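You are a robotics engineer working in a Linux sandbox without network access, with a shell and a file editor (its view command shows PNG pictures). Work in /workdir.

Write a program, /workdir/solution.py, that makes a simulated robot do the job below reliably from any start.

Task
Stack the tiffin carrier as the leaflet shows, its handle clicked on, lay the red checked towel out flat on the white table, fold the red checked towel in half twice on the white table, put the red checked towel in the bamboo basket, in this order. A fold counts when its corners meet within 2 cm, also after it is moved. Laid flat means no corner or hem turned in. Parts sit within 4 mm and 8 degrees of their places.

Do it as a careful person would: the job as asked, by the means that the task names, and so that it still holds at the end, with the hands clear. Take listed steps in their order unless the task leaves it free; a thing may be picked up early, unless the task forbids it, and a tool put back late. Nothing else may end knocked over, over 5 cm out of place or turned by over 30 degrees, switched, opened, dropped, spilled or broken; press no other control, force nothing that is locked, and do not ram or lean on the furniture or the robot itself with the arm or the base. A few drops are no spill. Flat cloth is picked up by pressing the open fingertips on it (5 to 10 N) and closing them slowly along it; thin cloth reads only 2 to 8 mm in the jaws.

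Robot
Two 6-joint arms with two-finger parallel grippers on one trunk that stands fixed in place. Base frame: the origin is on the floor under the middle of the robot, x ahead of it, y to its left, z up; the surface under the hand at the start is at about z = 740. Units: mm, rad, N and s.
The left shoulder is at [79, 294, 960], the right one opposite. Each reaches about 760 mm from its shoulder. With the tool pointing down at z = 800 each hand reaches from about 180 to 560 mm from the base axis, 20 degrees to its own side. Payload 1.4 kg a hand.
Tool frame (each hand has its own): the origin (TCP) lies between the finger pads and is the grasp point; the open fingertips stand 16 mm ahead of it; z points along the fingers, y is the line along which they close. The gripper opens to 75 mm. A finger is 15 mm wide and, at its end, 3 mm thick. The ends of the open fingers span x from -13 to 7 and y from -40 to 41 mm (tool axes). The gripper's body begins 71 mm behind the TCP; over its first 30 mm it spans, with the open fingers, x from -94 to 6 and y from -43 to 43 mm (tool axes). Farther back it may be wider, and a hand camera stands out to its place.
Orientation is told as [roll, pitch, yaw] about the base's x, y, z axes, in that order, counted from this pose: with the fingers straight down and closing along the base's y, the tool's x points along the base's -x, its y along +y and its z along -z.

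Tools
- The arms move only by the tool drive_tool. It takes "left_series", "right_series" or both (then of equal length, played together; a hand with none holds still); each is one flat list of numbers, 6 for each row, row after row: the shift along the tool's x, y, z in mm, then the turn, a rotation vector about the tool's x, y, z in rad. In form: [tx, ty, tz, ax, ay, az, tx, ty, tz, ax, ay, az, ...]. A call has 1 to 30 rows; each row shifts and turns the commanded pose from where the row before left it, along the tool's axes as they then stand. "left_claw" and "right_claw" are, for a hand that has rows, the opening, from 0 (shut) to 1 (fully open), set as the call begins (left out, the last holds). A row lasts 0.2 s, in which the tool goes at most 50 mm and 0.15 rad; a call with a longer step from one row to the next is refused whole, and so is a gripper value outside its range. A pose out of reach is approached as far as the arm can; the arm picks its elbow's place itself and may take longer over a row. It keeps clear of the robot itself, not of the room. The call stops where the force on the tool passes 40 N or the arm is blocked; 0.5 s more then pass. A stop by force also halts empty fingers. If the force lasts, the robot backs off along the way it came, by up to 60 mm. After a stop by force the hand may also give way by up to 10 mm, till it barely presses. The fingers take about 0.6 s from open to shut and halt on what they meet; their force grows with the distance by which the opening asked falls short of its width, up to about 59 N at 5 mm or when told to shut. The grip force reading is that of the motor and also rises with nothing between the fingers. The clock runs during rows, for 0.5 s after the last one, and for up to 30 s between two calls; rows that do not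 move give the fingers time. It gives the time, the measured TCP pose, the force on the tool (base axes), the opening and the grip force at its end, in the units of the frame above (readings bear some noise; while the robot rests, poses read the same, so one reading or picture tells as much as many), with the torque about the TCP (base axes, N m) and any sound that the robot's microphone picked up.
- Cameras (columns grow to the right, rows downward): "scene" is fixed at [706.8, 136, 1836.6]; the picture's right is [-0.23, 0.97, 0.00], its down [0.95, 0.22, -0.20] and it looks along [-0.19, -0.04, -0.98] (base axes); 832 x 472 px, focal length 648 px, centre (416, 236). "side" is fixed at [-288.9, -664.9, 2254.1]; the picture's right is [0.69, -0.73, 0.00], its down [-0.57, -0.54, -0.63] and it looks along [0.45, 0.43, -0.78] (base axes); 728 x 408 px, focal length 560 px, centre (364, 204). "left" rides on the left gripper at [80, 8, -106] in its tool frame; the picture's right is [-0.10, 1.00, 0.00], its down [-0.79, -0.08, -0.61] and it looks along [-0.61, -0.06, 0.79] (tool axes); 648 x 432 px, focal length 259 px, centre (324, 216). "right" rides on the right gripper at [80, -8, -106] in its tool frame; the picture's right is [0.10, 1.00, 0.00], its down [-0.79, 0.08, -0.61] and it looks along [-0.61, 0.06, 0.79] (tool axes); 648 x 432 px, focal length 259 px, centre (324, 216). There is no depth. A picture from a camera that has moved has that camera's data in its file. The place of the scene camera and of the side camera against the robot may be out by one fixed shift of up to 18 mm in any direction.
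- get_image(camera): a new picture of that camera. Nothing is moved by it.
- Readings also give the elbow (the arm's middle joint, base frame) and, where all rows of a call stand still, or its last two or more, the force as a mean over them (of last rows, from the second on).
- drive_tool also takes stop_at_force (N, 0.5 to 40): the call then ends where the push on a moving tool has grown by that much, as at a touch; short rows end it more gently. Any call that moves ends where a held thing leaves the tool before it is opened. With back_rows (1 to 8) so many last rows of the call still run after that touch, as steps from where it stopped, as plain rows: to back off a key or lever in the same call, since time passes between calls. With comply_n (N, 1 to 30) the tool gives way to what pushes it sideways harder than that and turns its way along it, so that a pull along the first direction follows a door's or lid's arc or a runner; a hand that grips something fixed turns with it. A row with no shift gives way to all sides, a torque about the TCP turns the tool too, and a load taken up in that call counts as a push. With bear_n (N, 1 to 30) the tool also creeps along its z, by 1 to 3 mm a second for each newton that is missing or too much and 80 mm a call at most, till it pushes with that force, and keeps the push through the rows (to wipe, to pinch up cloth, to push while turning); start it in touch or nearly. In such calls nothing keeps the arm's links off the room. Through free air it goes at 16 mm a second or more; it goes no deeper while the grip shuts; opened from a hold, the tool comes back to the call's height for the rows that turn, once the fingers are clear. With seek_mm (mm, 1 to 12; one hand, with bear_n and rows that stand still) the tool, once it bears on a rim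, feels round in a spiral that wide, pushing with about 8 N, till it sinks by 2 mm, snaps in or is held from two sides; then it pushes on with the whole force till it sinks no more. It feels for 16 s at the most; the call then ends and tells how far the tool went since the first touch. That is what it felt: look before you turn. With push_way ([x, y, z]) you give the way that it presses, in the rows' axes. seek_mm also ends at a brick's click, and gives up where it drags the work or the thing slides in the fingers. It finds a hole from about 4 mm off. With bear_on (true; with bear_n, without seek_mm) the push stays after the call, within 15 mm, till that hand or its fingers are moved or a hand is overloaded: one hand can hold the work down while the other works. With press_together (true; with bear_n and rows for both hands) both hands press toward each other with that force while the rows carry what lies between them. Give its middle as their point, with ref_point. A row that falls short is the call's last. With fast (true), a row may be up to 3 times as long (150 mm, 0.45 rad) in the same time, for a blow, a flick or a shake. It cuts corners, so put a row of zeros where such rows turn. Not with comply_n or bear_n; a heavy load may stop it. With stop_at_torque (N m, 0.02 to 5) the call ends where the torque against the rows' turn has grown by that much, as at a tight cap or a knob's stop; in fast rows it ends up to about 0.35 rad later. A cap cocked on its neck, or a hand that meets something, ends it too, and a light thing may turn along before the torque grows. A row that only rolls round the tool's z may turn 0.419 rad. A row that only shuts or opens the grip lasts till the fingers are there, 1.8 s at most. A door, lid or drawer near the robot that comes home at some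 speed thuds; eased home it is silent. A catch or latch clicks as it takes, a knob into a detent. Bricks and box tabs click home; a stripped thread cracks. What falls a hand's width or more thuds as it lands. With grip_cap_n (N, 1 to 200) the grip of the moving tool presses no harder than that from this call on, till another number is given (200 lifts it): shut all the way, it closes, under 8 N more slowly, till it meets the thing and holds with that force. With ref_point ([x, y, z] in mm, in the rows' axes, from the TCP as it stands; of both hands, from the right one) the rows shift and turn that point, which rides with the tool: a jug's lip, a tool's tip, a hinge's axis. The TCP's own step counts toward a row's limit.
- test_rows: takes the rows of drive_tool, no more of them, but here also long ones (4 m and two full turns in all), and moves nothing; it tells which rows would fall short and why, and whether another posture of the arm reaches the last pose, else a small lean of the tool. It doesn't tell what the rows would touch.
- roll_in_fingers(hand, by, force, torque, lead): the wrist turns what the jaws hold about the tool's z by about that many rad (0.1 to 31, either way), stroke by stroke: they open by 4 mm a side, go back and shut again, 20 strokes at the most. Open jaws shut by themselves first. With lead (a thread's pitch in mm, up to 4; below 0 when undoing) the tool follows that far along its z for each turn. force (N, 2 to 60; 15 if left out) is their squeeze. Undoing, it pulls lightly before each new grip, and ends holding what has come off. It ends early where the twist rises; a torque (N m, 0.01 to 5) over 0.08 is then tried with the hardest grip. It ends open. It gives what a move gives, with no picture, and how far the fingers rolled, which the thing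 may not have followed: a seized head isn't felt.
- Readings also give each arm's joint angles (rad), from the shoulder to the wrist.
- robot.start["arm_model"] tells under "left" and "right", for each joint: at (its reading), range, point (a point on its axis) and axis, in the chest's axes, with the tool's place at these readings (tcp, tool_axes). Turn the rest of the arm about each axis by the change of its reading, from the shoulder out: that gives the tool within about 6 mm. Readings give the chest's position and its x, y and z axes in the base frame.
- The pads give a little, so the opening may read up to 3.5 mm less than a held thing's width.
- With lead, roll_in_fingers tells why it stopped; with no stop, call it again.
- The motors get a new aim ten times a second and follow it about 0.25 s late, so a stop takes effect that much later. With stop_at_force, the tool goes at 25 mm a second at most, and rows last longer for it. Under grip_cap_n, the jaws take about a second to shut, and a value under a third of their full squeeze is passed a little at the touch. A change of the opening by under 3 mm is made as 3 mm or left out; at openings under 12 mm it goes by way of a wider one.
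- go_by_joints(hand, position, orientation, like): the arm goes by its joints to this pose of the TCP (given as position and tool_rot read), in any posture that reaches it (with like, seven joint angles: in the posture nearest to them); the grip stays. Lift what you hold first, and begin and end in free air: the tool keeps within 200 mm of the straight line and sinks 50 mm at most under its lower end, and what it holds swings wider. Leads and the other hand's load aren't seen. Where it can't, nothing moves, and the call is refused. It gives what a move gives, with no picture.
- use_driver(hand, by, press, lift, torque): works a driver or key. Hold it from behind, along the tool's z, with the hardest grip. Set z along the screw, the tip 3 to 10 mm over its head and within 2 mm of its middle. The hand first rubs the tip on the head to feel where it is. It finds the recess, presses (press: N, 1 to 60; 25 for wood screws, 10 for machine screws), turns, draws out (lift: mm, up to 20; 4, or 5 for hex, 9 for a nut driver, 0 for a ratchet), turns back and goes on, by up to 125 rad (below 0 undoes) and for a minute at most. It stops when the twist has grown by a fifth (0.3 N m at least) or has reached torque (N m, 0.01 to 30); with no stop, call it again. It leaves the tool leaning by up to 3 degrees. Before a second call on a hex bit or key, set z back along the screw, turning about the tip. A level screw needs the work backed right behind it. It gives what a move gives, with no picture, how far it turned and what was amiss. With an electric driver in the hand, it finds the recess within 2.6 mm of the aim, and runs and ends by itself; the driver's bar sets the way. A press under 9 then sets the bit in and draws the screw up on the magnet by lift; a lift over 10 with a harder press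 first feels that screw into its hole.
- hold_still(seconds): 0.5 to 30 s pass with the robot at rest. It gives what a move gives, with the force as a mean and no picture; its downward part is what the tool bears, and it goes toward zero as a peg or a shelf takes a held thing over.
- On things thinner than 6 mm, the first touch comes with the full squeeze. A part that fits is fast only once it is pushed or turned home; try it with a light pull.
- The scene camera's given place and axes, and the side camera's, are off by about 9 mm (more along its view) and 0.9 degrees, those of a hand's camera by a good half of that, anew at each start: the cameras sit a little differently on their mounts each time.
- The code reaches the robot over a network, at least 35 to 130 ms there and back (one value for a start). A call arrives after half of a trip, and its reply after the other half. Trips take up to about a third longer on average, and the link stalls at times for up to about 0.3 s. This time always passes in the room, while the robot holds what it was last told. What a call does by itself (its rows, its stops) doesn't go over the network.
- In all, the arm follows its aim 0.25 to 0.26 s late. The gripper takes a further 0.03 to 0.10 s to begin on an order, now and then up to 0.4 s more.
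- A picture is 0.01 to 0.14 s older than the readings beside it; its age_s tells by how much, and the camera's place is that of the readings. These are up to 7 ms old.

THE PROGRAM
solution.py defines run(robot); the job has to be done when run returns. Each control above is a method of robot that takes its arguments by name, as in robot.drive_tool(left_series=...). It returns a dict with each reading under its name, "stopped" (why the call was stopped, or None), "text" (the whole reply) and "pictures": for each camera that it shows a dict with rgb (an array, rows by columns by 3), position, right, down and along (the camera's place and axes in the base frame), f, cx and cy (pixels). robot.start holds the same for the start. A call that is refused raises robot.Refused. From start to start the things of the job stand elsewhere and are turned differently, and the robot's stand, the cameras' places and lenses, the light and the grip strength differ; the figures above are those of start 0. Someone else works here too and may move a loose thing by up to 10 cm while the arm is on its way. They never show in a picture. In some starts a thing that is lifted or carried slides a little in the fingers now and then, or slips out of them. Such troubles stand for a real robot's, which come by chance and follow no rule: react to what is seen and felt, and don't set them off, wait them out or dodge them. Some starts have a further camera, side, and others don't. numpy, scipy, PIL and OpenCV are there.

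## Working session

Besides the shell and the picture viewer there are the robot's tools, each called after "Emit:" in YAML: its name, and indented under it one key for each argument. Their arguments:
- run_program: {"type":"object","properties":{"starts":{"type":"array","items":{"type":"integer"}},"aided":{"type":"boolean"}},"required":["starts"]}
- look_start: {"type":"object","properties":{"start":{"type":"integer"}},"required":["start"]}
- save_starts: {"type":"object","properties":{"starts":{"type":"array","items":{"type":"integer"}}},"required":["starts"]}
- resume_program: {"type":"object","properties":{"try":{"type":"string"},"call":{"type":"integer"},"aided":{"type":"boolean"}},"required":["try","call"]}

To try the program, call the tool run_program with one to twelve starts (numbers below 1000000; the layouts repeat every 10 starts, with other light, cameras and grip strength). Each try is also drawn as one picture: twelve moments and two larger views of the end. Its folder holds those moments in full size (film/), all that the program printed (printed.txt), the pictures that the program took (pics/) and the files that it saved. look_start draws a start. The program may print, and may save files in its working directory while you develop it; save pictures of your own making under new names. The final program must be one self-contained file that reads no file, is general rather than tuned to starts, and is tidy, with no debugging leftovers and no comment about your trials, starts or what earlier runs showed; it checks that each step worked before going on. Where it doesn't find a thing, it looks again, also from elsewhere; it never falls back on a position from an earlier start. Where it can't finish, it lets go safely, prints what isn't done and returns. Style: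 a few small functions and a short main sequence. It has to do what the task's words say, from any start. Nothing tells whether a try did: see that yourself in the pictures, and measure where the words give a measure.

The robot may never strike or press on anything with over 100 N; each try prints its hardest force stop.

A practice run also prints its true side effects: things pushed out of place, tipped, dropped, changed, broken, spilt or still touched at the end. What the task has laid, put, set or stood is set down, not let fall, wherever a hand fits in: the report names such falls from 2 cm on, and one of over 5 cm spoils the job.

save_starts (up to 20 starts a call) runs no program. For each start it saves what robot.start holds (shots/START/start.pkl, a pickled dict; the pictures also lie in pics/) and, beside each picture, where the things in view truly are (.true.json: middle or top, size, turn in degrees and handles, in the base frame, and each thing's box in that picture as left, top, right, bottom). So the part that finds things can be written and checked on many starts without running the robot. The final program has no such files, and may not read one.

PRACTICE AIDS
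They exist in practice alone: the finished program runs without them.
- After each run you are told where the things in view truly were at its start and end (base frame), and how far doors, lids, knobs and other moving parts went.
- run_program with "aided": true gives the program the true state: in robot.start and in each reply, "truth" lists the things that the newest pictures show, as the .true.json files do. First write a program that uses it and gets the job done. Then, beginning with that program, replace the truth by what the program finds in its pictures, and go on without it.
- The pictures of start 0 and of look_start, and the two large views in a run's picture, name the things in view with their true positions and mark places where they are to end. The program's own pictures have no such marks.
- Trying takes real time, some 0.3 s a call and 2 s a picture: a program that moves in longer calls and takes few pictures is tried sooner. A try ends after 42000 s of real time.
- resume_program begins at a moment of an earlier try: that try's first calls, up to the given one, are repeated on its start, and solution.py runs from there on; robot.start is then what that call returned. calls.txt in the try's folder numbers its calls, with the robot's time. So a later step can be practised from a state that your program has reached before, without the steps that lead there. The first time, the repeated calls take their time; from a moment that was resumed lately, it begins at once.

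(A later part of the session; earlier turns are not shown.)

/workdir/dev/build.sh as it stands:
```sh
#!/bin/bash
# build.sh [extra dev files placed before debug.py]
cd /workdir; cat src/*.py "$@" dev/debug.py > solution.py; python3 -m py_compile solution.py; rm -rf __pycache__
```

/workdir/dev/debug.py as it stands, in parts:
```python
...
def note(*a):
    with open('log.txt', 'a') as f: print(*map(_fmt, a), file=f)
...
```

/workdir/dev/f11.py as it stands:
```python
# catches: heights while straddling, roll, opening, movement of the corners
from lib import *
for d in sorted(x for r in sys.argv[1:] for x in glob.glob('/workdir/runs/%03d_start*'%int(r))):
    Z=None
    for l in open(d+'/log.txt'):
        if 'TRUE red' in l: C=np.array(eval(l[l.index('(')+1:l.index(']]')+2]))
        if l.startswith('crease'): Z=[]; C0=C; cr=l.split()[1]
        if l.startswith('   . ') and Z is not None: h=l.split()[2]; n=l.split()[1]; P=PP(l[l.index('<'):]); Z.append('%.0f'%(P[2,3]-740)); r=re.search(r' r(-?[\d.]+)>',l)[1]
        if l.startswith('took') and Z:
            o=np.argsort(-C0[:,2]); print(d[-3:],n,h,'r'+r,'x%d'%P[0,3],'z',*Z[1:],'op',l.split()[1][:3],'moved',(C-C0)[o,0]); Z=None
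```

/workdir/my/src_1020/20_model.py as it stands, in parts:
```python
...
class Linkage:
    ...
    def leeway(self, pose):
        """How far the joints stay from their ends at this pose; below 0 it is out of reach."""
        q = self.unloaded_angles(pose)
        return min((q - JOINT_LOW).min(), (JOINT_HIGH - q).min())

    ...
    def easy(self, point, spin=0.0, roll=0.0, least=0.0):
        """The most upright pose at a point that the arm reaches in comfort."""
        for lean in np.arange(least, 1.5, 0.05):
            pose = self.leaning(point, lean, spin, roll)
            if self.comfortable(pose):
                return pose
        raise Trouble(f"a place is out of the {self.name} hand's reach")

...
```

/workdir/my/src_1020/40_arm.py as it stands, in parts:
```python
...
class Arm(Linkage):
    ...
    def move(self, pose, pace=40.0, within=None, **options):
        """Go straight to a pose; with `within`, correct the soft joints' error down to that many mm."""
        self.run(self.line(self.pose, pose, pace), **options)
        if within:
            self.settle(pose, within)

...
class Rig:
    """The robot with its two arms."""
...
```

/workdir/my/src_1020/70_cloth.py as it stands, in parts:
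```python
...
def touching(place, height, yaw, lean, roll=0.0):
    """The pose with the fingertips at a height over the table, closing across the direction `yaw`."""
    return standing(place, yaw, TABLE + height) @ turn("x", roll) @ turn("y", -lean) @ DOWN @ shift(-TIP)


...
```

```bash
cd /workdir; grep -h -B2 "robot's body" runs/07[0-2]_start*/log.txt | grep -v TRUE | cut -c1-230 | head -60
```

```text
   . 585 r t737 n23 <166.6 47.1 854.5 | y88.9 p-5.9 r10.3> F [0.6,0.4,0.4] op 3.40
   !! 585 {'right hand out of reach, approached as far as the arm can': "row 5 (row 5: the arm would meet the robot's body; short by 5.0 mm and 0.0 rad)"} True
--
   . 1050 r t1393 n23 <165.9 45.4 854.5 | y88.6 p-5.7 r10.6> F [1.3,0.9,-0.1] op 3.60
   !! 1050 {'right hand out of reach, approached as far as the arm can': "row 6 (row 6: the arm would meet the robot's body; short by 16.0 mm and 0.0 rad)"} True
--
   . 1516 r t2050 n23 <164.9 46.5 854.9 | y89.0 p-5.8 r10.5> F [-0.2,0.3,0.4] op 3.40
   !! 1516 {'right hand out of reach, approached as far as the arm can': "row 5 (row 5: the arm would meet the robot's body; short by 3.0 mm and 0.0 rad)"} True
--
   . 1857 r t2512 n23 <167.5 46.0 855.7 | y88.6 p-5.9 r10.4> F [-0.6,0.6,0.7] op 3.10
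   !! 1857 {'right hand out of reach, approached as far as the arm can': "row 5 (row 5: the arm would meet the robot's body; short by 4.0 mm and 0.0 rad)"} True
--
   . 420 l t592 n27 <199.7 108.8 773.5 | y-79.6 p-0.3 r0.4> F [2.1,-0.9,-0.2] op 2.50
   . 420 r t592 n27 <197.3 -185.4 772.9 | y80.0 p0.2 r-0.4> F [0.9,-0.2,0.6] op 2.20
   !! 420 {'left hand out of reach, approached as far as the arm can': "row 27 (row 27: the arm would meet the robot's body; short by 9.0 mm and 0.0 rad)", 'right hand out of reach, approached as far as the arm can': "row 27 (row 
--
   . 617 r t841 n21 <144.0 47.0 867.6 | y87.2 p-6.0 r23.8> F [1.7,1.1,5.1] op 3.60
   !! 617 {'right hand out of reach, approached as far as the arm can': "row 5 (row 5: the arm would meet the robot's body; short by 11.0 mm and 0.0 rad)"} True
--
   . 776 l t1113 n27 <200.3 112.4 771.9 | y-79.9 p0.1 r0.7> F [0.5,-0.6,-0.9] op 2.20
   . 776 r t1113 n27 <199.1 -186.9 768.2 | y80.0 p-0.2 r-0.7> F [2.5,0.1,-1.5] op 2.90
   !! 776 {'left hand out of reach, approached as far as the arm can': "row 27 (row 27: the arm would meet the robot's body; short by 8.0 mm and 0.0 rad)", 'right hand out of reach, approached as far as the arm can': "row 27 (row 
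--
   . 968 r t1351 n21 <139.0 47.4 866.5 | y87.2 p-6.3 r25.1> F [2.1,2.5,5.1] op 3.20
   !! 968 {'right hand out of reach, approached as far as the arm can': "row 5 (row 5: the arm would meet the robot's body; short by 12.0 mm and 0.0 rad)"} True
--
   . 1280 l t1893 n27 <199.4 111.5 777.7 | y-80.1 p0.1 r0.5> F [1.2,-0.6,-0.2] op 2.90
   . 1280 r t1893 n27 <196.3 -186.2 772.7 | y79.9 p0.3 r0.0> F [0.3,1.0,-0.2] op 2.50
   !! 1280 {'left hand out of reach, approached as far as the arm can': "row 27 (row 27: the arm would meet the robot's body; short by 12.0 mm and 0.0 rad)", 'right hand out of reach, approached as far as the arm can': "row 27 (ro
--
   . 1469 r t2132 n21 <142.2 45.9 867.2 | y87.3 p-5.5 r24.2> F [1.7,1.8,5.7] op 3.60
   !! 1469 {'right hand out of reach, approached as far as the arm can': "row 5 (row 5: the arm would meet the robot's body; short by 11.0 mm and 0.0 rad)"} True
--
   . 1703 l t2518 n28 <200.1 107.5 775.1 | y-79.8 p-0.2 r0.7> F [0.9,-0.5,0.9] op 2.20
   . 1703 r t2518 n28 <201.0 -194.6 770.1 | y79.7 p-0.6 r-1.1> F [0.6,0.0,0.8] op 2.50
   !! 1703 {'left hand out of reach, approached as far as the arm can': "row 28 (row 28: the arm would meet the robot's body; short by 9.0 mm and 0.0 rad)"} True
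--
   . 1887 r t2760 n21 <143.5 49.6 866.7 | y87.5 p-6.4 r23.4> F [2.3,1.4,4.5] op 3.20
   !! 1887 {'right hand out of reach, approached as far as the arm can': "row 5 (row 5: the arm would meet the robot's body; short by 11.0 mm and 0.0 rad)"} True
```

```bash
cd /workdir/dev; cat > x30.py <<'EOF'

def run(robot):
    rig = Rig(robot)
    first = True
    def ok(arm, poses):
        nonlocal first
        rows = arm.rows(poses)
        r = robot.test_rows(**{arm.name + '_series': np.ravel(rows).tolist()})
        if first: note({k: v for k, v in r.items() if k != 'pictures'}); first = False
        return r
    for arm, yaw, lean, ys in ((rig.right, np.pi / 2, 0.1, (-100, -30, 50)), (rig.left, -np.pi / 2, 0.0, (40, 100))):
        other = rig.other(arm)
        other.move(other.easy(np.array([330, other.side * 430, 1000])))
        for y in ys:
            arm.move(touching(np.array([260., y]), 188, yaw, lean))
            for roll in (0, 0.3, 0.6):
                out = []
                for h in (188, 150, 110, 75):
                    lo, hi, why = 90., 250., ''
                    for _ in range(5):
                        x = (lo + hi) / 2
                        pose = touching(np.array([x, y]), h, yaw, lean, roll)
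                        if arm.leeway(pose) < 0: lo = x; why = 'L'; continue
                        r = ok(arm, [touching(np.array([260., y]), h, yaw, lean, roll), pose])
                        if 'short' in r['text'] and ('row 2' in r['text'] or 'row 1' in r['text']):
                            lo = x; why = 'B' if "body" in r['text'] else r['text'][:100]
                        else: hi = x
                    out.append((h, hi, why))
                note('MAP', arm.name, y, roll, out)
EOF
./build.sh dev/x30.py
```

```text
(no output)
```

Emit:
run_program:
  starts: [0]
  aided: true

```text
start 0: the program ran to its end; ended at 48 s after 289 calls; force stops 0; side effects: none; picture: runs/074_start0/film.png
truly, at the start (base frame, mm): tiffin frame middle [387.0, 261.0, 831.0], turned 100.0 degrees; rice tier middle [437.0, -59.0, 766.0], turned -166.0 degrees; rendang tier middle [420.0, 98.0, 766.0], turned 180.0 degrees; green bean tier middle [529.0, 249.0, 766.0], turned -93.0 degrees; tiffin lid middle [610.0, -94.0, 753.0], turned -92.0 degrees; tiffin handle middle [571.0, 60.0, 749.0], turned -96.0 degrees; red checked towel middle [499.0, -306.0, 760.0], its own corners [[603.0, -285.0, 746.0], [523.0, -346.0, 741.0], [386.0, -354.0, 741.0], [516.0, -252.0, 784.0]], 20% lying open; white table top [737.0, 240.0, 740.0], turned -90.0 degrees; towel basket top [535.0, 496.0, 744.0], turned -93.0 degrees; bamboo basket middle [535.0, 496.0, 757.0], turned -93.0 degrees
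truly, at the end (base frame, mm): tiffin frame middle [387.0, 261.0, 831.0], turned 100.0 degrees; rice tier middle [437.0, -59.0, 766.0], turned -166.0 degrees; rendang tier middle [420.0, 98.0, 766.0], turned 180.0 degrees; green bean tier middle [529.0, 249.0, 766.0], turned -93.0 degrees; tiffin lid middle [610.0, -94.0, 753.0], turned -92.0 degrees; tiffin handle middle [571.0, 60.0, 749.0], turned -96.0 degrees; red checked towel middle [499.0, -306.0, 760.0], its own corners [[603.0, -285.0, 746.0], [523.0, -346.0, 741.0], [386.0, -354.0, 741.0], [516.0, -252.0, 784.0]], 20% lying open; white table top [737.0, 240.0, 740.0], turned -90.0 degrees; towel basket top [535.0, 496.0, 744.0], turned -93.0 degrees
```

```bash
cd /workdir; grep -v "TRUE\|^   \. " runs/074_start0/log.txt | cut -c1-600 | head -40
```

```text
{'stopped': None, 'text': 'every row is in reach', 'every row is in reach': '', 'truth': [{'name': 'tiffin frame', 'centre': [387.0, 261.0, 831.0], 'size': [146.0, 108.0, 182.0], 'yaw': 100.0, 'tilt': 0, 'foot_top_z': [740.0, 922.0]}, {'name': 'rice tier', 'centre': [437.0, -59.0, 766.0], 'size': [146.0, 108.0, 52.0], 'yaw': -166.0, 'tilt': 0, 'foot_top_z': [740.0, 791.0]}, {'name': 'rendang tier', 'centre': [420.0, 98.0, 766.0], 'size': [146.0, 108.0, 52.0], 'yaw': 180.0, 'tilt': 0, 'foot_top_z': [740.0, 791.0]}, {'name': 'green bean tier', 'centre': [529.0, 249.0, 766.0], 'size': [146.0, 108
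MAP right -100 0 ((188 95.00 ) (150 95.00 ) (110 210.00 B) (75 220.00 B))
MAP right -100 0.30 ((188 95.00 ) (150 95.00 ) (110 130.00 B) (75 205.00 B))
MAP right -100 0.60 ((188 250.00 L) (150 95.00 ) (110 135.00 B) (75 200.00 B))
MAP right -30 0 ((188 95.00 ) (150 95.00 ) (110 210.00 B) (75 215.00 B))
MAP right -30 0.30 ((188 95.00 ) (150 95.00 ) (110 130.00 B) (75 205.00 B))
MAP right -30 0.60 ((188 250.00 L) (150 250.00 right hand would fall short: row 1 (row 1: joint 4 at its end (1 is at the shoulder); short by 3.0 m) (110 135.00 B) (75 200.00 B))
MAP right 50 0 ((188 95.00 ) (150 95.00 ) (110 210.00 B) (75 220.00 B))
MAP right 50 0.30 ((188 95.00 ) (150 95.00 ) (110 130.00 B) (75 205.00 B))
MAP right 50 0.60 ((188 250.00 L) (150 250.00 L) (110 250.00 L) (75 200.00 B))
MAP left 40 0 ((188 95.00 ) (150 95.00 ) (110 210.00 B) (75 215.00 B))
MAP left 40 0.30 ((188 95.00 ) (150 95.00 ) (110 215.00 B) (75 240.00 B))
MAP left 40 0.60 ((188 130.00 B) (150 135.00 B) (110 235.00 B) (75 250.00 B))
MAP left 100 0 ((188 95.00 ) (150 95.00 ) (110 205.00 B) (75 215.00 B))
MAP left 100 0.30 ((188 95.00 ) (150 95.00 ) (110 210.00 B) (75 240.00 B))
MAP left 100 0.60 ((188 120.00 B) (150 120.00 B) (110 235.00 B) (75 250.00 B))
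real 44.55
```

```bash
cd /workdir/dev; sed -i 's/        other = rig.other(arm)/        other = rig.other(arm); arm.grip(0)/; s/for roll in (0, 0.3, 0.6)/for roll in (0, -0.3 * arm.side)/; s/for h in (188, 150, 110, 75)/for h in (130, 115, 100, 75, 30)/; s/range(5)/range(6)/' x30.py; ./build.sh dev/x30.py
```

```text
(no output)
```

Emit:
run_program:
  starts: [6]
  aided: true

```text
start 6: the program ran to its end; ended at 49 s after 309 calls; force stops 0; side effects: none; picture: runs/075_start6/film.png
truly, at the start (base frame, mm): tiffin frame middle [326.0, 352.0, 831.0], turned -95.0 degrees; rice tier middle [339.0, 7.0, 766.0], turned -149.0 degrees; rendang tier middle [348.0, 190.0, 766.0], turned -176.0 degrees; green bean tier middle [486.0, 340.0, 766.0], turned 1.0 degrees; tiffin lid middle [500.0, 25.0, 753.0], turned -90.0 degrees; tiffin handle middle [475.0, 195.0, 749.0], turned -85.0 degrees; red checked towel middle [387.0, -244.0, 758.0], its own corners [[505.0, -234.0, 748.0], [433.0, -285.0, 741.0], [258.0, -280.0, 741.0], [367.0, -119.0, 741.0]], 27% lying open; white table top [637.0, 340.0, 740.0], turned -90.0 degrees; towel basket top [391.0, 596.0, 744.0], turned -109.0 degrees; bamboo basket middle [391.0, 596.0, 757.0], turned -109.0 degrees
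truly, at the end (base frame, mm): tiffin frame middle [280.0, 404.0, 831.0], turned -98.0 degrees; rice tier middle [339.0, 7.0, 766.0], turned -149.0 degrees; rendang tier middle [348.0, 190.0, 766.0], turned -176.0 degrees; green bean tier middle [486.0, 340.0, 766.0], turned 1.0 degrees; tiffin lid middle [500.0, 25.0, 753.0], turned -90.0 degrees; tiffin handle middle [475.0, 195.0, 749.0], turned -85.0 degrees; red checked towel middle [387.0, -244.0, 758.0], its own corners [[505.0, -234.0, 748.0], [433.0, -285.0, 741.0], [258.0, -280.0, 741.0], [367.0, -119.0, 741.0]], 27% lying open; white table top [637.0, 340.0, 740.0], turned -90.0 degrees; towel basket top [391.0, 596.0, 744.0], turned -109.0 degrees
```

```bash
cd /workdir; grep MAP runs/075_start6/log.txt | cut -c1-200 | head -40; ls runs/075_start6 runs/075_start6/film runs/075_start6/pics | head -40
```

```text
MAP right -100 0 ((130 92.50 ) (115 167.50 B) (100 170.00 B) (75 177.50 B) (30 200.00 B))
MAP right -100 0.30 ((130 92.50 ) (115 167.50 B) (100 167.50 B) (75 167.50 B) (30 175.00 B))
MAP right -30 0 ((130 92.50 ) (115 167.50 B) (100 170.00 B) (75 177.50 B) (30 202.50 B))
MAP right -30 0.30 ((130 92.50 ) (115 167.50 B) (100 167.50 B) (75 167.50 B) (30 177.50 B))
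MAP right 50 0 ((130 92.50 ) (115 167.50 B) (100 170.00 B) (75 180.00 B) (30 202.50 B))
MAP right 50 0.30 ((130 92.50 ) (115 167.50 B) (100 167.50 B) (75 167.50 B) (30 177.50 B))
MAP left 40 0 ((130 92.50 ) (115 167.50 B) (100 167.50 B) (75 177.50 B) (30 207.50 B))
MAP left 40 -0.30 ((130 92.50 ) (115 167.50 B) (100 167.50 B) (75 167.50 B) (30 175.00 B))
MAP left 100 0 ((130 92.50 ) (115 165.00 B) (100 167.50 B) (75 175.00 B) (30 205.00 B))
MAP left 100 -0.30 ((130 92.50 ) (115 165.00 B) (100 165.00 B) (75 165.00 B) (30 175.00 B))
runs/075_start6:
calls.txt
film
film.png
log.txt
pics
printed.txt
solution.py

runs/075_start6/film:
00_0s.png
01_6s.png
02_11s.png
03_16s.png
04_21s.png
05_26s.png
06_26s.png
07_32s.png
08_37s.png
09_43s.png
10_48s.png
11_49s.png

runs/075_start6/pics:
000_left.json
000_left.png
000_right.json
000_right.png
000_scene.json
000_scene.png
000_side.json
000_side.png
```

View /workdir/runs/075_start6/film.png

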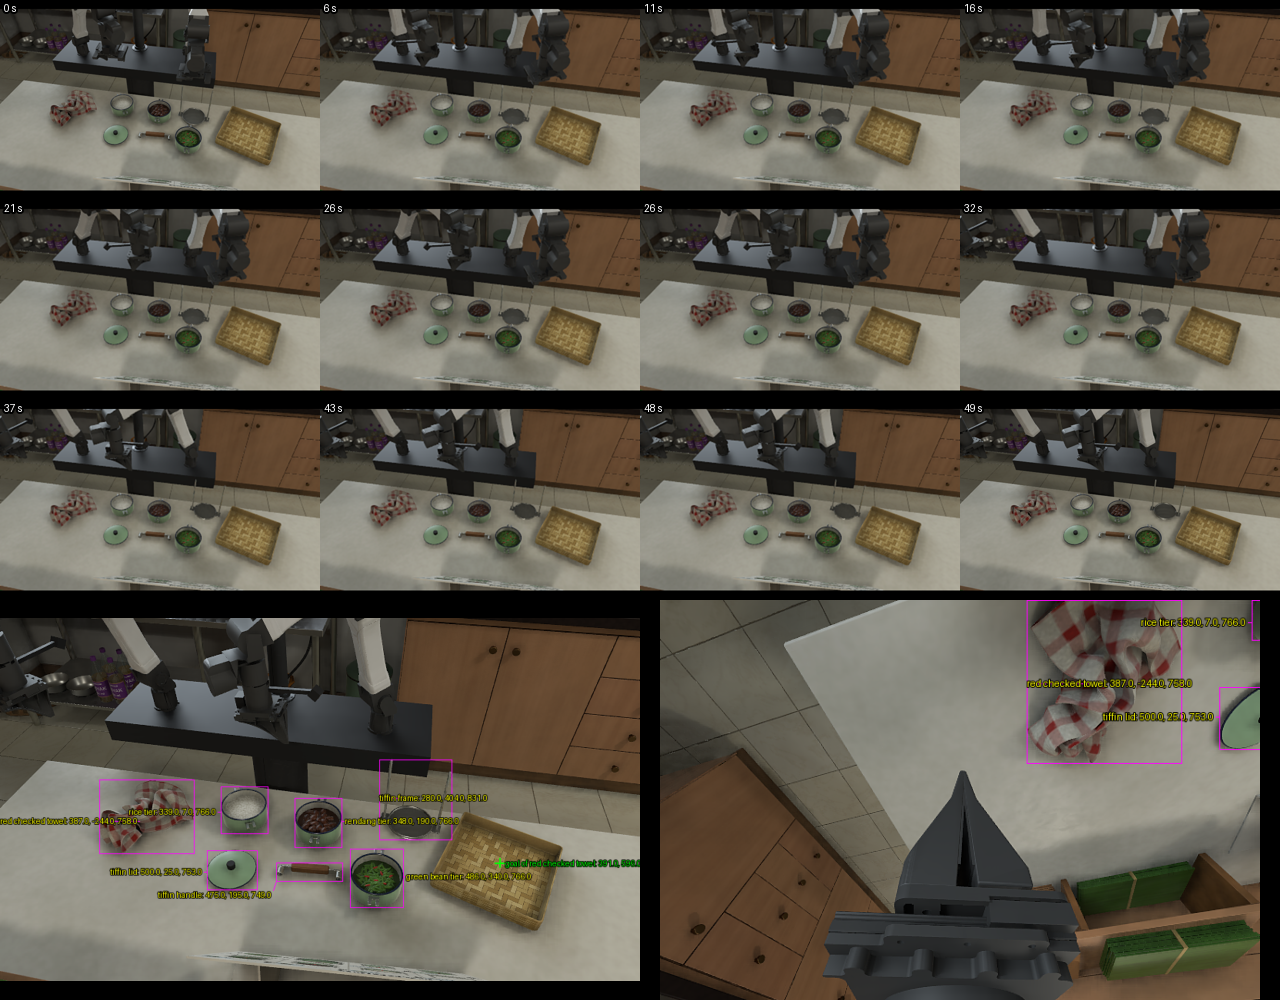

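```bash
cd /workdir/dev; cat f10.py; ls -d ../runs/0[5-7]*_start*[46] | tr '\n' ' '; python3 f10.py 58 59 60 61 62 63 64 65 66 67 68 69 70 71 72 2>&1 | awk '/^0/{p=($1 ~ /:[0-9]*[46]@/)} p' | head -60
```

```text
# f10.py run...: fold-2 stages. Corners ordered by the strip: top (T), inner a, inner b, bottom B; offsets from T
from lib import *
for d in sorted(x for r in sys.argv[1:] for x in glob.glob('/workdir/runs/%03d_start*'%int(r))):
    step=''; out=[]; C=None; tip=None; w=0; n='0'
    def rel(): return 'D%d '%cdist(C,C).max()+' '.join('%d,%d'%tuple(C[k]-C[order[0]])[:2] for k in order[1:])+' z%d'%np.ptp(C[:,2])
    for l in open(d+'/log.txt'):
        if l.startswith('   . '): n=l.split()[1]; tip=PP(l[l.index('<'):])
        if 'TRUE red' in l: C=np.array(eval(l[l.index('(')+1:l.index(']]')+2]))
        if l.startswith('STEP put_in'): step='B'; continue
        if l.startswith('STEP') or l.startswith('TROUBLE') or l.startswith('real'):
            if out: print(*out,'X '+l[12:30] if l.startswith('TROU') else ''); out=[]
            step=l.split()[1] if l.startswith('STEP') else ''
            if step=='fold_again':
                o=np.argsort(C[:,1]); R=sorted(o[:2],key=lambda k:-C[k,2]); Lf=sorted(o[2:],key=lambda k:-C[k,2]); order=[Lf[0],Lf[1],R[1],R[0]]; out=[d.split('/')[-1].replace('_start',':')+'@'+n]; w=0
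        if step in('fold_again','B'):
            if l.startswith('walk') or l.startswith('took'):
                if w and l[0]=='t': out.append(w)
                w=l[0]+l.split()[1][:3]
            if l.startswith('   look') and tip[2,3]>900 and w and C[:,2].min()>745: out.append('\n    %s H %d,%d,%d'%(w,*(C[order[1:],2]-C[order[0],2]))); w=0
            if l.startswith('LANDED'): out.append('> '+rel())
            if l.startswith('FOLD'): v=list(map(float,re.findall(r'-?\d+\.?\d*',l)))+[0]*4; out.append(('BASKET '+rel() if step=='B' else '| D%d'%cdist(C,C).max())+' [%d,%d s%d c%d a%d,%d]'%(v[2],v[3],v[5],v[6],v[7],v[8]))
../runs/064_start84 ../runs/064_start86 ../runs/066_start94 ../runs/066_start96 ../runs/071_start104 ../runs/071_start106 ../runs/073_start114 ../runs/073_start116 ../runs/073_start124 ../runs/073_start126 ../runs/075_start6 066:94@532 
    w3.9 H -7,-6,-3 | D10 [169,162 s18 c81 a3,2] 
    t3.0 H -7,-3,2 BASKET D10 -5,-3 -3,-4 1,-6 z8 [168,162 s14 c80 a-1,1] 
066:96@834 
    w3.4 H -4,-15,-9 | D20 [168,167 s7 c80 a3,4] X towel's corners do
066:96@1198 
    w3.4 H -9,-9,2 | D21 [170,168 s3 c80 a2,1] 
    t3.0 H -7,-8,-5 BASKET D9 -2,3 -3,0 3,2 z9 [168,164 s4 c79 a0,1] X towel's corners do
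066:96@1702 
    w3.4 H -7,-3,24 | D97 [167,164 s17 c77 a-4,1] X towel's corners do
066:96@2244 
    w3.4 H -7,-4,5 | D65 [167,164 s4 c80 a0,0] 
    t3.4 H -12,-13,2 BASKET D58 1,16 3,18 33,48 z1 [168,147 s10 c69 a6,3] X towel's corners do
071:104@556 
    w3.4 H -9,-9,-1 X nd has not got to 
071:104@1021 
    w3.9 H -5,-5,3 X nd has not got to 
071:104@1488 
    w3.6 H -8,-13,-5 X nd has not got to 
071:104@1829 
    w3.1 H -12,-21,-11 X nd has not got to 
071:106@584 
    w3.6 H -9,-7,3 X nd has not got to 
071:106@937 
    w3.2 H -13,-18,-5 X nd has not got to 
071:106@1435 
    w3.6 H -10,-7,3 X nd has not got to 
071:106@1857 
    w3.6 H -4,-3,3 X nd has not got to 
```

```bash
cd /workdir/dev; python3 f10.py 58 59 60 61 62 63 64 65 66 67 68 69 70 71 72 2>&1 | awk '/^0/{h=$0; next} {if(h){printf "%s", h; h=""}; print}' | grep -v "has not got" | cut -c1-150
```

```text
058:65@0     w3.5 H -6,-4,5 | D23 [169,165 s166 c19 a0,0] 
    t2.2 H -8,-7,0 BASKET D30 -17,-23 -21,-21 -13,-17 z9 [181,171 s165 c9 a0,0] 
059:65@0     w3.8 H -6,-6,3 | D18 [167,164 s166 c17 a0,0] 
    t3.0 H -5,-5,-2 X ace is out of the 
060:65@0     w3.5 H -4,-4,3 | D21 [166,163 s166 c18 a0,0] 
    t3.0 H -6,-6,-4 BASKET D86 1,5 3,62 4,83 z37 [179,158 s163 c14 a0,0] 
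061:65@0     w3.5 H -4,-2,7 | D21 [166,163 s166 c18 a0,0] 
t1.9 t1.9 BASKET D186 -156,-99 -174,-43 -68,-13 z36 [253,141 s163 c27 a0,0] X towel's corners do
062:65@0     w3.5 H -5,-6,3 | D15 [166,163 s166 c19 a0,0] 
    t3.5 H -10,-12,-7 BASKET D28 -16,-11 -16,-11 -20,-19 z8 [175,168 s163 c5 a0,0] 
063:65@0     w3.5 H -5,-5,4 | D14 [166,162 s166 c17 a0,0] 
    t3.0 H -6,-6,0 BASKET D12 -1,0 4,-2 7,-4 z9 [169,164 s162 c15 a0,0] 
064:75@616 | D43 [181,165 s167 c14 a0,0] w1.9     t4.2 H -12,-48,-28 BASKET D56 -12,33 -47,31 -19,29 z11 [189,168 s165 c13 a0,0] 
064:79@562     w3.4 H -8,-11,3 | D14 [170,162 s167 c18 a0,0] 
    t4.2 H -9,-12,0 BASKET D9 -2,2 -2,-1 6,-1 z4 [170,162 s162 c14 a0,0] 
064:80@553     w3.4 H -8,-12,-3 | D11 [166,165 s168 c4 a0,0] 
    t3.4 H -8,-13,-5 BASKET D69 -67,-3 -68,2 -59,-4 z18 [163,163 s165 c3 a0,0] 
064:81@547     w3.1 H -22,-26,-15 | D23 [178,169 s167 c19 a0,0] 
    t3.3 H -27,-31,-29 BASKET D51 -24,10 -25,14 -24,44 z13 [168,165 s169 c12 a0,0] 
064:87@610     w3.5 H -11,-9,2 | D23 [172,169 s167 c6 a0,0] 
    t3.0 H -7,-7,1 BASKET D17 -2,-5 -1,-7 7,-11 z11 [167,165 s169 c3 a0,0] 
065:65@0     w3.5 H -4,-2,8 | D19 [166,164 s18 c80 a1,1] 
    t3.0 H -7,-7,1 BASKET D14 -2,2 2,-4 8,-7 z10 [170,166 s16 c80 a0,1] 
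066:88@686     w3.4 H -10,-11,-5 | D12 [170,163 s18 c80 a2,1] X towel's corners do
066:88@1118     w3.4 H -10,-9,3 | D32 [166,157 s15 c78 a1,4] X towel's corners do
066:88@2098     w3.1 H -13,-15,2 | D22 [170,167 s3 c78 a-2,1] 
    t3.1 H -11,-14,-4 BASKET D20 -7,-1 -8,-1 0,0 z19 [171,163 s2 c79 a2,4] X towel's corners do
066:89@1195     w3.4 H -5,-17,4 | D23 [168,169 s9 c79 a2,0] X towel's corners do
066:89@1639     w3.5 H -4,-8,3 | D10 [175,167 s2 c77 a2,1] 
    t3.2 H -6,-11,-2 BASKET D9 -4,4 -2,-1 2,0 z6 [171,166 s2 c80 a1,2] X towel's corners do
066:89@2034     w3.5 H -4,-7,5 | D11 [175,168 s3 c77 a3,-1] 
    t4.0 H -6,-10,-1 BASKET D10 -5,5 -3,4 2,5 z8 [171,168 s3 c80 a1,3] X towel's corners do
066:90@739     w3.2 H -14,-13,-5 | D26 [178,163 s6 c79 a6,3] X towel's corners do
066:90@1192     w3.2 H -6,13,38 | D96 [174,158 s22 c75 a-4,-5] X towel's corners do
066:90@1770     w3.2 H -15,-17,-11 | D22 [167,167 s4 c80 a5,2] 
    t2.8 H -12,-15,-9 BASKET D24 -11,-4 -13,2 -6,-1 z22 [171,164 s3 c80 a5,5] X towel's corners do
066:91@604     w3.5 H -7,-10,-3 | D11 [176,167 s5 c78 a4,1] 
    t3.2 H -8,-8,-4 BASKET D9 -2,-1 -2,-5 5,-3 z7 [172,166 s3 c76 a0,0] X towel's corners do
066:92@1560     w3.5 H -12,-17,-9 | D12 [174,167 s3 c78 a3,0] 
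    t3.2 H -10,-15,-8 BASKET D14 -2,3 -3,0 1,0 z14 [169,163 s4 c78 a0,2] X towel's corners do
066:94@532     w3.9 H -7,-6,-3 | D10 [169,162 s18 c81 a3,2] 
    t3.0 H -7,-3,2 BASKET D10 -5,-3 -3,-4 1,-6 z8 [168,162 s14 c80 a-1,1] 
066:95@601     w3.4 H -8,-11,-2 | D12 [175,166 s5 c78 a1,3] 
    t3.4 H -11,-12,-4 BASKET D8 -3,1 -3,2 5,3 z5 [167,163 s5 c75 a3,2] 
066:96@834     w3.4 H -4,-15,-9 | D20 [168,167 s7 c80 a3,4] X towel's corners do
066:96@1198     w3.4 H -9,-9,2 | D21 [170,168 s3 c80 a2,1] 
    t3.0 H -7,-8,-5 BASKET D9 -2,3 -3,0 3,2 z9 [168,164 s4 c79 a0,1] X towel's corners do
066:96@1702     w3.4 H -7,-3,24 | D97 [167,164 s17 c77 a-4,1] X towel's corners do
066:96@2244     w3.4 H -7,-4,5 | D65 [167,164 s4 c80 a0,0] 
    t3.4 H -12,-13,2 BASKET D58 1,16 3,18 33,48 z1 [168,147 s10 c69 a6,3] X towel's corners do
066:97@538     w3.7 H -10,-7,4 | D21 [168,168 s4 c81 a1,0] 
    t3.4 H -10,-11,-3 BASKET D13 -5,1 -3,4 7,-4 z6 [168,165 s4 c80 a1,2] 
068:65@0     w3.8 H -6,-4,3 > D14 -1,2 7,7 12,2 z8 t0.0 t0.0 t0.0 X fingers do not cat
069:65@0     w3.5 H -4,-8,-1 > D13 2,-2 6,5 12,-1 z7 t0.0 t0.0 > D19 5,-1 14,4 18,-1 z6 | D19 [133,161 s16 c80 a4,3] X towel's corners do
t3.5 
    t3.0 H -9,-8,-7 BASKET D12 1,0 4,0 5,1 z11 [168,163 s15 c79 a0,2] 
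070:65@0     w3.5 H -4,-4,4 > D15 -1,2 5,8 12,2 z9 > D14 0,2 4,7 11,1 z9 | D14 [166,164 s19 c80 a2,0] t3.0 
    t3.2 H -9,-8,-2 BASKET D17 -1,3 5,-5 10,-10 z10 [171,167 s14 c80 a-4,-1] X towel's corners do
071:100@1289     w3.4 H -10,-9,4 > D18 -7,8 -4,0 8,-3 z9 > D17 -3,5 0,-2 11,-6 z8 | D17 [171,164 s18 c81 a2,1] t2.9 t2.3 
    t3.0 H -8,-9,-1 BASKET D12 -4,4 0,-6 4,-5 z10 [169,165 s16 c81 a2,2] 
071:101@1006     w3.6 H -7,-12,-1 > D12 -1,1 1,3 9,0 z8 > D18 -17,6 -16,6 -8,2 z7 | D18 [171,168 s5 c77 a7,6] X towel's corners do
071:101@1659     w3.4 H -12,-15,-3 > D57 -6,4 12,22 15,55 z9 > D59 -17,4 -3,20 -5,59 z7 | D60 [171,158 s10 c73 a4,-1] X towel's corners do
071:101@2975     w3.5 H -11,-11,-2 > D27 -4,20 -6,-3 7,-3 z22 > D32 -19,23 -21,0 -9,0 z15 | D27 [172,165 s6 c79 a4,5] X towel's corners do
071:101@3498     w3.6 H -17,-16,-4 > D15 -11,3 -10,-1 -2,0 z13 t0.0 t0.0 X right hand is bloc
071:102@762     w3.5 H -9,-12,-5 > D10 -4,2 -2,8 5,4 z5 > D44 -40,16 -39,21 -32,17 z5 | D43 [173,171 s10 c62 a15,15] X towel's corners do
071:102@1645     w3.5 H -8,-5,6 > D11 -4,3 -3,-2 7,2 z7 > D16 -15,6 -14,1 -5,4 z6 | D16 [169,165 s5 c79 a4,4] t3.2 
    t2.9 H -32,-33,-30 BASKET D101 -19,4 -34,52 -44,91 z1 [171,146 s15 c76 a10,6] X towel's corners do
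071:102@2280     w2.9 H -34,-35,-33 > D34 -30,6 -31,10 -31,5 z15 t1.9 t2.2 t2.2 X fingers do not cat
071:102@2807     w3.2 H -11,-12,-1 > D20 -9,0 -12,7 5,-2 z14 > D32 -28,1 -31,8 -15,-1 z13 | D32 [166,164 s7 c66 a12,5] X towel's corners do
071:103@844     w3.1 H -12,-12,2 > D15 -4,3 -2,7 11,1 z6 > D13 -3,3 -2,5 10,-1 z6 | D13 [171,165 s21 c80 a2,1] t3.4 t0.0 t2.2 t2.2 
    t3.4 H -9,-9,1 BASKET D7 -4,2 2,-3 3,2 z7 [167,163 s14 c79 a3,4] 
071:105@656     w3.4 H -11,-11,1 > D18 -5,-1 -1,0 13,-3 z9 > D17 -4,0 -1,0 13,-2 z8 | D17 [168,167 s3 c80 a2,0] t3.1 
    t3.1 H -7,-10,-2 BASKET D13 -2,-5 -2,0 8,-3 z10 [169,165 s9 c78 a1,0] 
071:107@774     w3.6 H -13,-11,-3 > D14 -6,7 0,-3 6,0 z7 > D14 -5,7 1,-3 7,1 z6 | D13 [169,167 s3 c78 a0,1] t3.0 
    t3.6 H -14,-13,-9 BASKET D12 -7,10 -1,0 1,1 z7 [170,168 s5 c77 a0,3] 
071:98@540     w3.0 H -2,22,29 > D48 0,4 33,22 46,15 z9 > D41 -2,2 28,18 38,13 z1 | D41 [172,169 s9 c80 a-2,0] t3.0 
    t4.2 H -11,19,21 BASKET D44 -9,8 30,18 34,20 z1 [184,170 s5 c73 a-1,1] X towel's corners do
071:98@1325     w3.4 H -7,30,39 > D48 4,-1 37,-5 48,-4 z16 > D48 0,-1 36,-6 48,-5 z6 | D48 [182,167 s3 c80 a0,-1] X towel's corners do
071:98@1831     w3.4 H -10,-21,-7 > D17 -6,2 -12,9 2,7 z9 > D15 -4,1 -11,8 3,5 z8 | D15 [171,167 s4 c81 a3,1] t2.7 
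    t3.0 H -9,-15,-8 BASKET D7 -4,0 -5,0 -1,2 z7 [164,162 s4 c73 a3,1] 
071:99@893     w3.0 H -4,-44,-39 > D59 -2,2 -41,36 -35,48 z1 > D58 -2,2 -45,34 -39,44 z1 | D58 [178,176 s16 c54 a15,15] X towel's corners do
071:99@1610     w3.0 H -17,-8,-1 > D78 3,-62 8,-71 21,-75 z12 > D67 2,-51 6,-60 19,-64 z11 | D67 [167,169 s4 c0 a-1,0] X towel's corners do
071:99@1979     w3.4 H -16,-16,-4 > D18 -9,1 -9,6 8,-2 z8 > D20 -7,2 -8,6 10,-3 z6 | D20 [168,165 s7 c81 a2,3] t2.7 
    t3.0 H -15,-15,-5 BASKET D15 -6,-5 -10,4 3,-4 z8 [170,164 s5 c81 a3,4] 
072:65@0     w3.8 H -4,-3,6 > D21 -1,2 2,11 9,19 z4 
    t3.5 H -7,-5,-1 > D8 -1,2 2,-2 0,3 z8 | D7 [164,166 s17 c81 a3,1] 
    t3.0 H -30,-29,-35 > D41 -32,17 -29,10 -35,21 z7 t2.4 
    t3.0 H -25,-23,-38 > D44 -27,14 -21,5 -36,25 z8 
    t2.7 H -25,-23,-38 > D36 -20,7 -14,-6 -29,16 z15 | D36 [166,163 s11 c31 a4,4] 
    t2.7 H -24,-22,-36 BASKET D37 -26,17 -20,9 -34,14 z9 [172,170 s12 c63 a10,10] 
```

```bash
cd /workdir; for r in 064_start79 066_start94 071_start100; do echo "=== $r"; grep -n "def lift_by_crease\|def take_packet\|def catch_crease\|def take_crease" runs/$r/solution.py; awk '/note\(.took/{print NR}' runs/$r/solution.py | while read n; do sed -n "$((n-22)),$((n+6))p" runs/$r/solution.py; done; done | cut -c1-170; cd dev; python3 f11.py 64 65 66 70 71 72 | grep " l "
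```

```text
=== 064_start79
    raise Trouble("the basket is not in sight")


def along_crease(arm, place, axes):
    """The direction of a crease that runs to the left, or as near to it as the wrist turns at a place."""
    return min(bearing(axes[1]), bearing(place + [0, 60] - arm.base[:2]) + 1.88)


def by_crease(scene, arm, place, height, axes):
    return dangling(scene, arm, 0.0, place, height, along_crease(arm, place, axes))


def take_by_crease(scene, arm):
    """Catch the folded towel by both faces of its raised crease and lift it; a press on it would drag its top layer along."""
    for height in (8, 6, 4):
        packet = see_towel(scene, arm, scene.towel.middle, distance=400, height=10).box()
        place = packet.middle + [packet.sizes[0] / 2 - 14, -GRIP_ASIDE] @ packet.axes
        straddle(scene, arm, by_crease(scene, arm, place, height, packet.axes)[arm], 44)
        arm.look()  # DEBUG
        arm.grip(20, 1)
        arm.look()  # DEBUG
        arm.grip(0, 1)
        note('took', arm.opening, arm.look().n)
        if arm.opening > 2:
            way = (-15, 0, 70), (-55, 10, 135), (-90, 40, 200)
            carry(scene, [by_crease(scene, arm, place + [ahead, aside], lift, packet.axes) for ahead, aside, lift in way], pace=15)
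            arm.look()  # DEBUG
            return
        let_lie(scene, [arm])
=== 066_start94
    raise Trouble("the basket is not in sight")


def along_crease(arm, place, axes):
    """The direction of a crease that runs to the left, or as near to it as the wrist turns at a place."""
    return min(bearing(axes[1]), bearing(place + [0, 60] - arm.base[:2]) + 1.88)


def by_crease(scene, arm, place, height, axes):
    return dangling(scene, arm, 0.0, place, height, along_crease(arm, place, axes))


def take_by_crease(scene, arm):
    """Catch the folded towel by both faces of its raised crease and lift it; a press on it would drag its top layer along."""
    for height in level(scene, arm) + np.array([9.5, 7.5, 6, 4]):
        packet = see_towel(scene, arm, scene.towel.middle, distance=400, height=10).box()
        place = packet.middle + [packet.sizes[0] / 2 - 14, -GRIP_ASIDE] @ packet.axes
        straddle(scene, arm, by_crease(scene, arm, place, height, packet.axes)[arm], 44)
        arm.look()  # DEBUG
        arm.grip(20, 1)
        arm.look()  # DEBUG
        arm.grip(0, 1)
        note('took', arm.opening, arm.look().n)
        if arm.opening > FOUR_LAYERS - 0.2:
            way = (-15, 0, 70), (-55, 10, 135), (-90, 40, 200)
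            carry(scene, [by_crease(scene, arm, place + [ahead, aside], lift, packet.axes) for ahead, aside, lift in way], pace=15)
            arm.look()  # DEBUG
            return
        let_lie(scene, [arm])
=== 071_start100
1949:def catch_crease(scene, arm, near):
    travel(arm, by_crease(scene, arm, place - 13 * packet.axes[0], 75, packet.axes)[arm], scene.around(arm), claw=0)
    outline = Outline([arm.look()], scene.edge, 10)
    ahead, aside = packet.axes @ (outline.points[~outline.cut_off] - place).T
    crease = ahead[(abs(ahead) < 35) & (abs(aside) < 50)]
    if not len(crease):
        raise Trouble("the towel is not where it was")
    note('crease', np.median(crease), len(crease), np.ptp(crease))
    return place + np.median(crease) * packet.axes[0], packet.axes


def catch_crease(scene, arm, near):
    """Catch the folded towel by both faces of its raised crease; a press on it would drag its top layer along.

    Gives the place of the grip and the towel's axes.
    """
    for inside, height in ((13, 9.5), (10, 7.5), (8, 6), (12, 4)):
        place, axes = find_crease(scene, arm, near)
        place -= inside * axes[0]
        straddle(scene, arm, by_crease(scene, arm, place, height + level(scene, arm), axes)[arm], 46)
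        arm.look()  # DEBUG
        arm.grip(20, 1)
        arm.grip(0, 1)
        note('took', arm.opening, arm.look().n)
        if arm.opening > FOUR_LAYERS - 0.2:
            return place, axes
        let_lie(scene, [arm])
    raise Trouble("the fingers do not catch the folded towel")


t65 642 l r-0.0 x464 z 21 9 9 9 op 3.2 moved [0 0 0 0]
100 1385 l r-0.5 x507 z 25 19 13 8 7 8 8 8 12 15 17 op 2.3 moved [2 1 2 1]
100 1402 l r0.1 x511 z 19 9 10 10 op 3.0 moved [4 5 4 5]
102 1735 l r-0.3 x494 z 21 7 4 6 10 9 11 op 2.9 moved [8 4 4 3]
103 944 l r-6.2 x548 z 22 9 10 9 op 0.0 moved [2 0 1 0]
103 961 l r-7.2 x556 z 20 9 7 14 op 2.2 moved [13 13 12 12]
103 984 l r-14.8 x582 z 19 10 10 10 10 10 10 10 9 10 7 11 op 2.2 moved [29 30 29 28]
103 1007 l r-17.2 x594 z 20 12 11 11 11 10 10 10 10 10 6 5 op 3.4 moved [12 12 12 12]
105 754 l r0.1 x461 z 22 12 9 9 9 9 9 op 3.1 moved [1 1 1 1]
107 867 l r0.3 x483 z 21 10 8 9 op 3.6 moved [1 1 1 1]
t98 641 l r0.3 x485 z 23 19 9 7 9 op 4.2 moved [6 5 4 6]
t98 1927 l r0.2 x493 z 19 7 5 4 6 9 9 op 3.0 moved [1 1 1 1]
t99 2072 l r0.1 x496 z 35 20 10 10 10 op 3.0 moved [-3 -3 -3 -3]
t65 601 l r-0.3 x443 z 22 9 9 9 10 op 3.5 moved [2 0 1 2]
t65 646 l r0.1 x445 z 21 9 8 8 op 3.0 moved [25  2  1  1]
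t65 667 l r-0.4 x448 z 21 9 8 13 op 2.4 moved [1 2 3 2]
t65 686 l r-0.0 x452 z 18 9 6 6 6 9 op 3.0 moved [4 4 4 4]
t65 707 l r-0.5 x448 z 21 9 9 11 op 2.7 moved [0 1 2 0]
t65 736 l r-0.2 x448 z 22 10 8 9 op 2.7 moved [-2 -1 -1 -1]
```

```bash
cd /workdir/dev; sed -i "s/else '| D%d'%cdist(C,C).max())/else '| '+rel())/" f10.py; python3 f10.py 58 59 60 61 62 63 64 65 66 2>&1 | awk '/^0/{h=$0; next} {if(h){printf "%s", h; h=""; print}}' | cut -c1-110; sed -n '/^def fold_again/,/^# ---/p' ../runs/066_start94/solution.py; sed -n '/^def lay_over_edge/,/^def let/p' ../runs/066_start94/solution.py
```

```text
058:65@0     w3.5 H -6,-4,5 | D23 0,1 4,0 19,-10 z9 [169,165 s166 c19 a0,0] 
059:65@0     w3.8 H -6,-6,3 | D18 -1,1 3,0 15,-5 z9 [167,164 s166 c17 a0,0] 
060:65@0     w3.5 H -4,-4,3 | D21 -1,2 4,5 18,-7 z8 [166,163 s166 c18 a0,0] 
061:65@0     w3.5 H -4,-2,7 | D21 0,0 7,2 19,-5 z8 [166,163 s166 c18 a0,0] 
062:65@0     w3.5 H -5,-6,3 | D15 -2,2 1,8 13,-1 z9 [166,163 s166 c19 a0,0] 
063:65@0     w3.5 H -5,-5,4 | D14 -1,1 4,4 11,0 z9 [166,162 s166 c17 a0,0] 
064:75@616 | D43 0,8 -29,20 3,6 z25 [181,165 s167 c14 a0,0] w1.9     t4.2 H -12,-48,-28 BASKET D56 -12,33 -47,
064:79@562     w3.4 H -8,-11,3 | D14 -4,3 -4,0 9,-4 z3 [170,162 s167 c18 a0,0] 
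064:80@553     w3.4 H -8,-12,-3 | D11 -4,-8 -5,-5 5,-7 z7 [166,165 s168 c4 a0,0] 
064:81@547     w3.1 H -22,-26,-15 | D23 -19,2 -16,12 -2,1 z13 [178,169 s167 c19 a0,0] 
064:87@610     w3.5 H -11,-9,2 | D23 -6,2 -3,-7 13,-12 z9 [172,169 s167 c6 a0,0] 
065:65@0     w3.5 H -4,-2,8 | D19 -1,2 6,-2 16,-7 z9 [166,164 s18 c80 a1,1] 
066:88@686     w3.4 H -10,-11,-5 | D12 -1,0 6,2 10,3 z7 [170,163 s18 c80 a2,1] X towel's corners do
066:88@1118     w3.4 H -10,-9,3 | D32 -3,4 0,17 13,29 z7 [166,157 s15 c78 a1,4] X towel's corners do
066:88@2098     w3.1 H -13,-15,2 | D22 -4,-3 0,-3 17,-8 z15 [170,167 s3 c78 a-2,1] 
066:89@1195     w3.4 H -5,-17,4 | D23 -2,4 1,-1 18,-7 z5 [168,169 s9 c79 a2,0] X towel's corners do
066:89@1639     w3.5 H -4,-8,3 | D10 -4,2 -2,6 5,6 z5 [175,167 s2 c77 a2,1] 
066:89@2034     w3.5 H -4,-7,5 | D11 -3,1 -1,1 6,1 z8 [175,168 s3 c77 a3,-1] 
066:90@739     w3.2 H -14,-13,-5 | D26 -19,8 -9,-1 4,-5 z11 [178,163 s6 c79 a6,3] X towel's corners do
066:90@1192     w3.2 H -6,13,38 | D96 -3,11 34,-26 77,57 z7 [174,158 s22 c75 a-4,-5] X towel's corners do
066:90@1770     w3.2 H -15,-17,-11 | D22 -11,-3 -12,2 0,4 z22 [167,167 s4 c80 a5,2] 
066:91@604     w3.5 H -7,-10,-3 | D11 -5,2 -3,-2 6,-1 z6 [176,167 s5 c78 a4,1] 
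066:92@1560     w3.5 H -12,-17,-9 | D12 -5,5 -4,0 1,5 z11 [174,167 s3 c78 a3,0] 
066:94@532     w3.9 H -7,-6,-3 | D10 -5,-3 -2,-2 4,1 z6 [169,162 s18 c81 a3,2] 
066:95@601     w3.4 H -8,-11,-2 | D12 -7,3 -7,4 4,7 z5 [175,166 s5 c78 a1,3] 
066:96@834     w3.4 H -4,-15,-9 | D20 -1,1 -10,18 0,16 z4 [168,167 s7 c80 a3,4] X towel's corners do
066:96@1198     w3.4 H -9,-9,2 | D21 -4,5 -5,1 12,-6 z9 [170,168 s3 c80 a2,1] 
066:96@1702     w3.4 H -7,-3,24 | D97 -4,3 13,-7 93,3 z1 [167,164 s17 c77 a-4,1] X towel's corners do
066:96@2244     w3.4 H -7,-4,5 | D65 -5,6 5,-1 59,17 z6 [167,164 s4 c80 a0,0] 
066:97@538     w3.7 H -10,-7,4 | D21 -4,4 1,2 15,-5 z4 [168,168 s4 c81 a1,0] 
def fold_again(scene):
    """Lift the strip by a ridge across its middle, so that it hangs in half, and lay it down between the two arms."""
    left, right = scene.rig.arms
    strip, lean = scene.towel, RIDGE_LEAN - RIDGE_SLOPE
    hang, (ahead, across) = strip.sizes[1] / 2 + 21, scene.spot(130, 0) - right.base[:2]
    aside = min(np.sqrt(UPRIGHT_REACH ** 2 - ahead ** 2) - across, 110)
    station = functools.partial(dangling, scene, right, lean)
    raise_ridge(scene, right, strip)
    carry(scene, [station(strip.middle, hang, bearing(strip.axes[0]))], pace=15, still=1)
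    right.look()  # DEBUG
    lay_over_edge(scene, lambda depth, height: station(scene.spot(depth, aside), height, np.pi / 2), hang, hang - 38, 10)
    let_lie(scene, [right])
    park(right)
    check_fold(scene, left, scene.spot(110, aside), PACKET)


# ---------------------------------------------------------------- the basket
def lay_over_edge(scene, station, hang, depth, height):
    """Lower the hanging towel before the table's near edge and draw it onto the table; the edge combs it straight.

    `station` gives the hands' poses for a depth on the table and a height.
    """
    before = scene.overhang()
    carry(scene, [station(before, hang)], still=4)
    way = (before, hang / 2), (0.2 * depth, 0.3 * hang), (depth - 55, height + 14), (depth, height)
    carry(scene, [station(*place) for place in way], pace=12 + hang / 40)


def let_lie(scene, arms):
```

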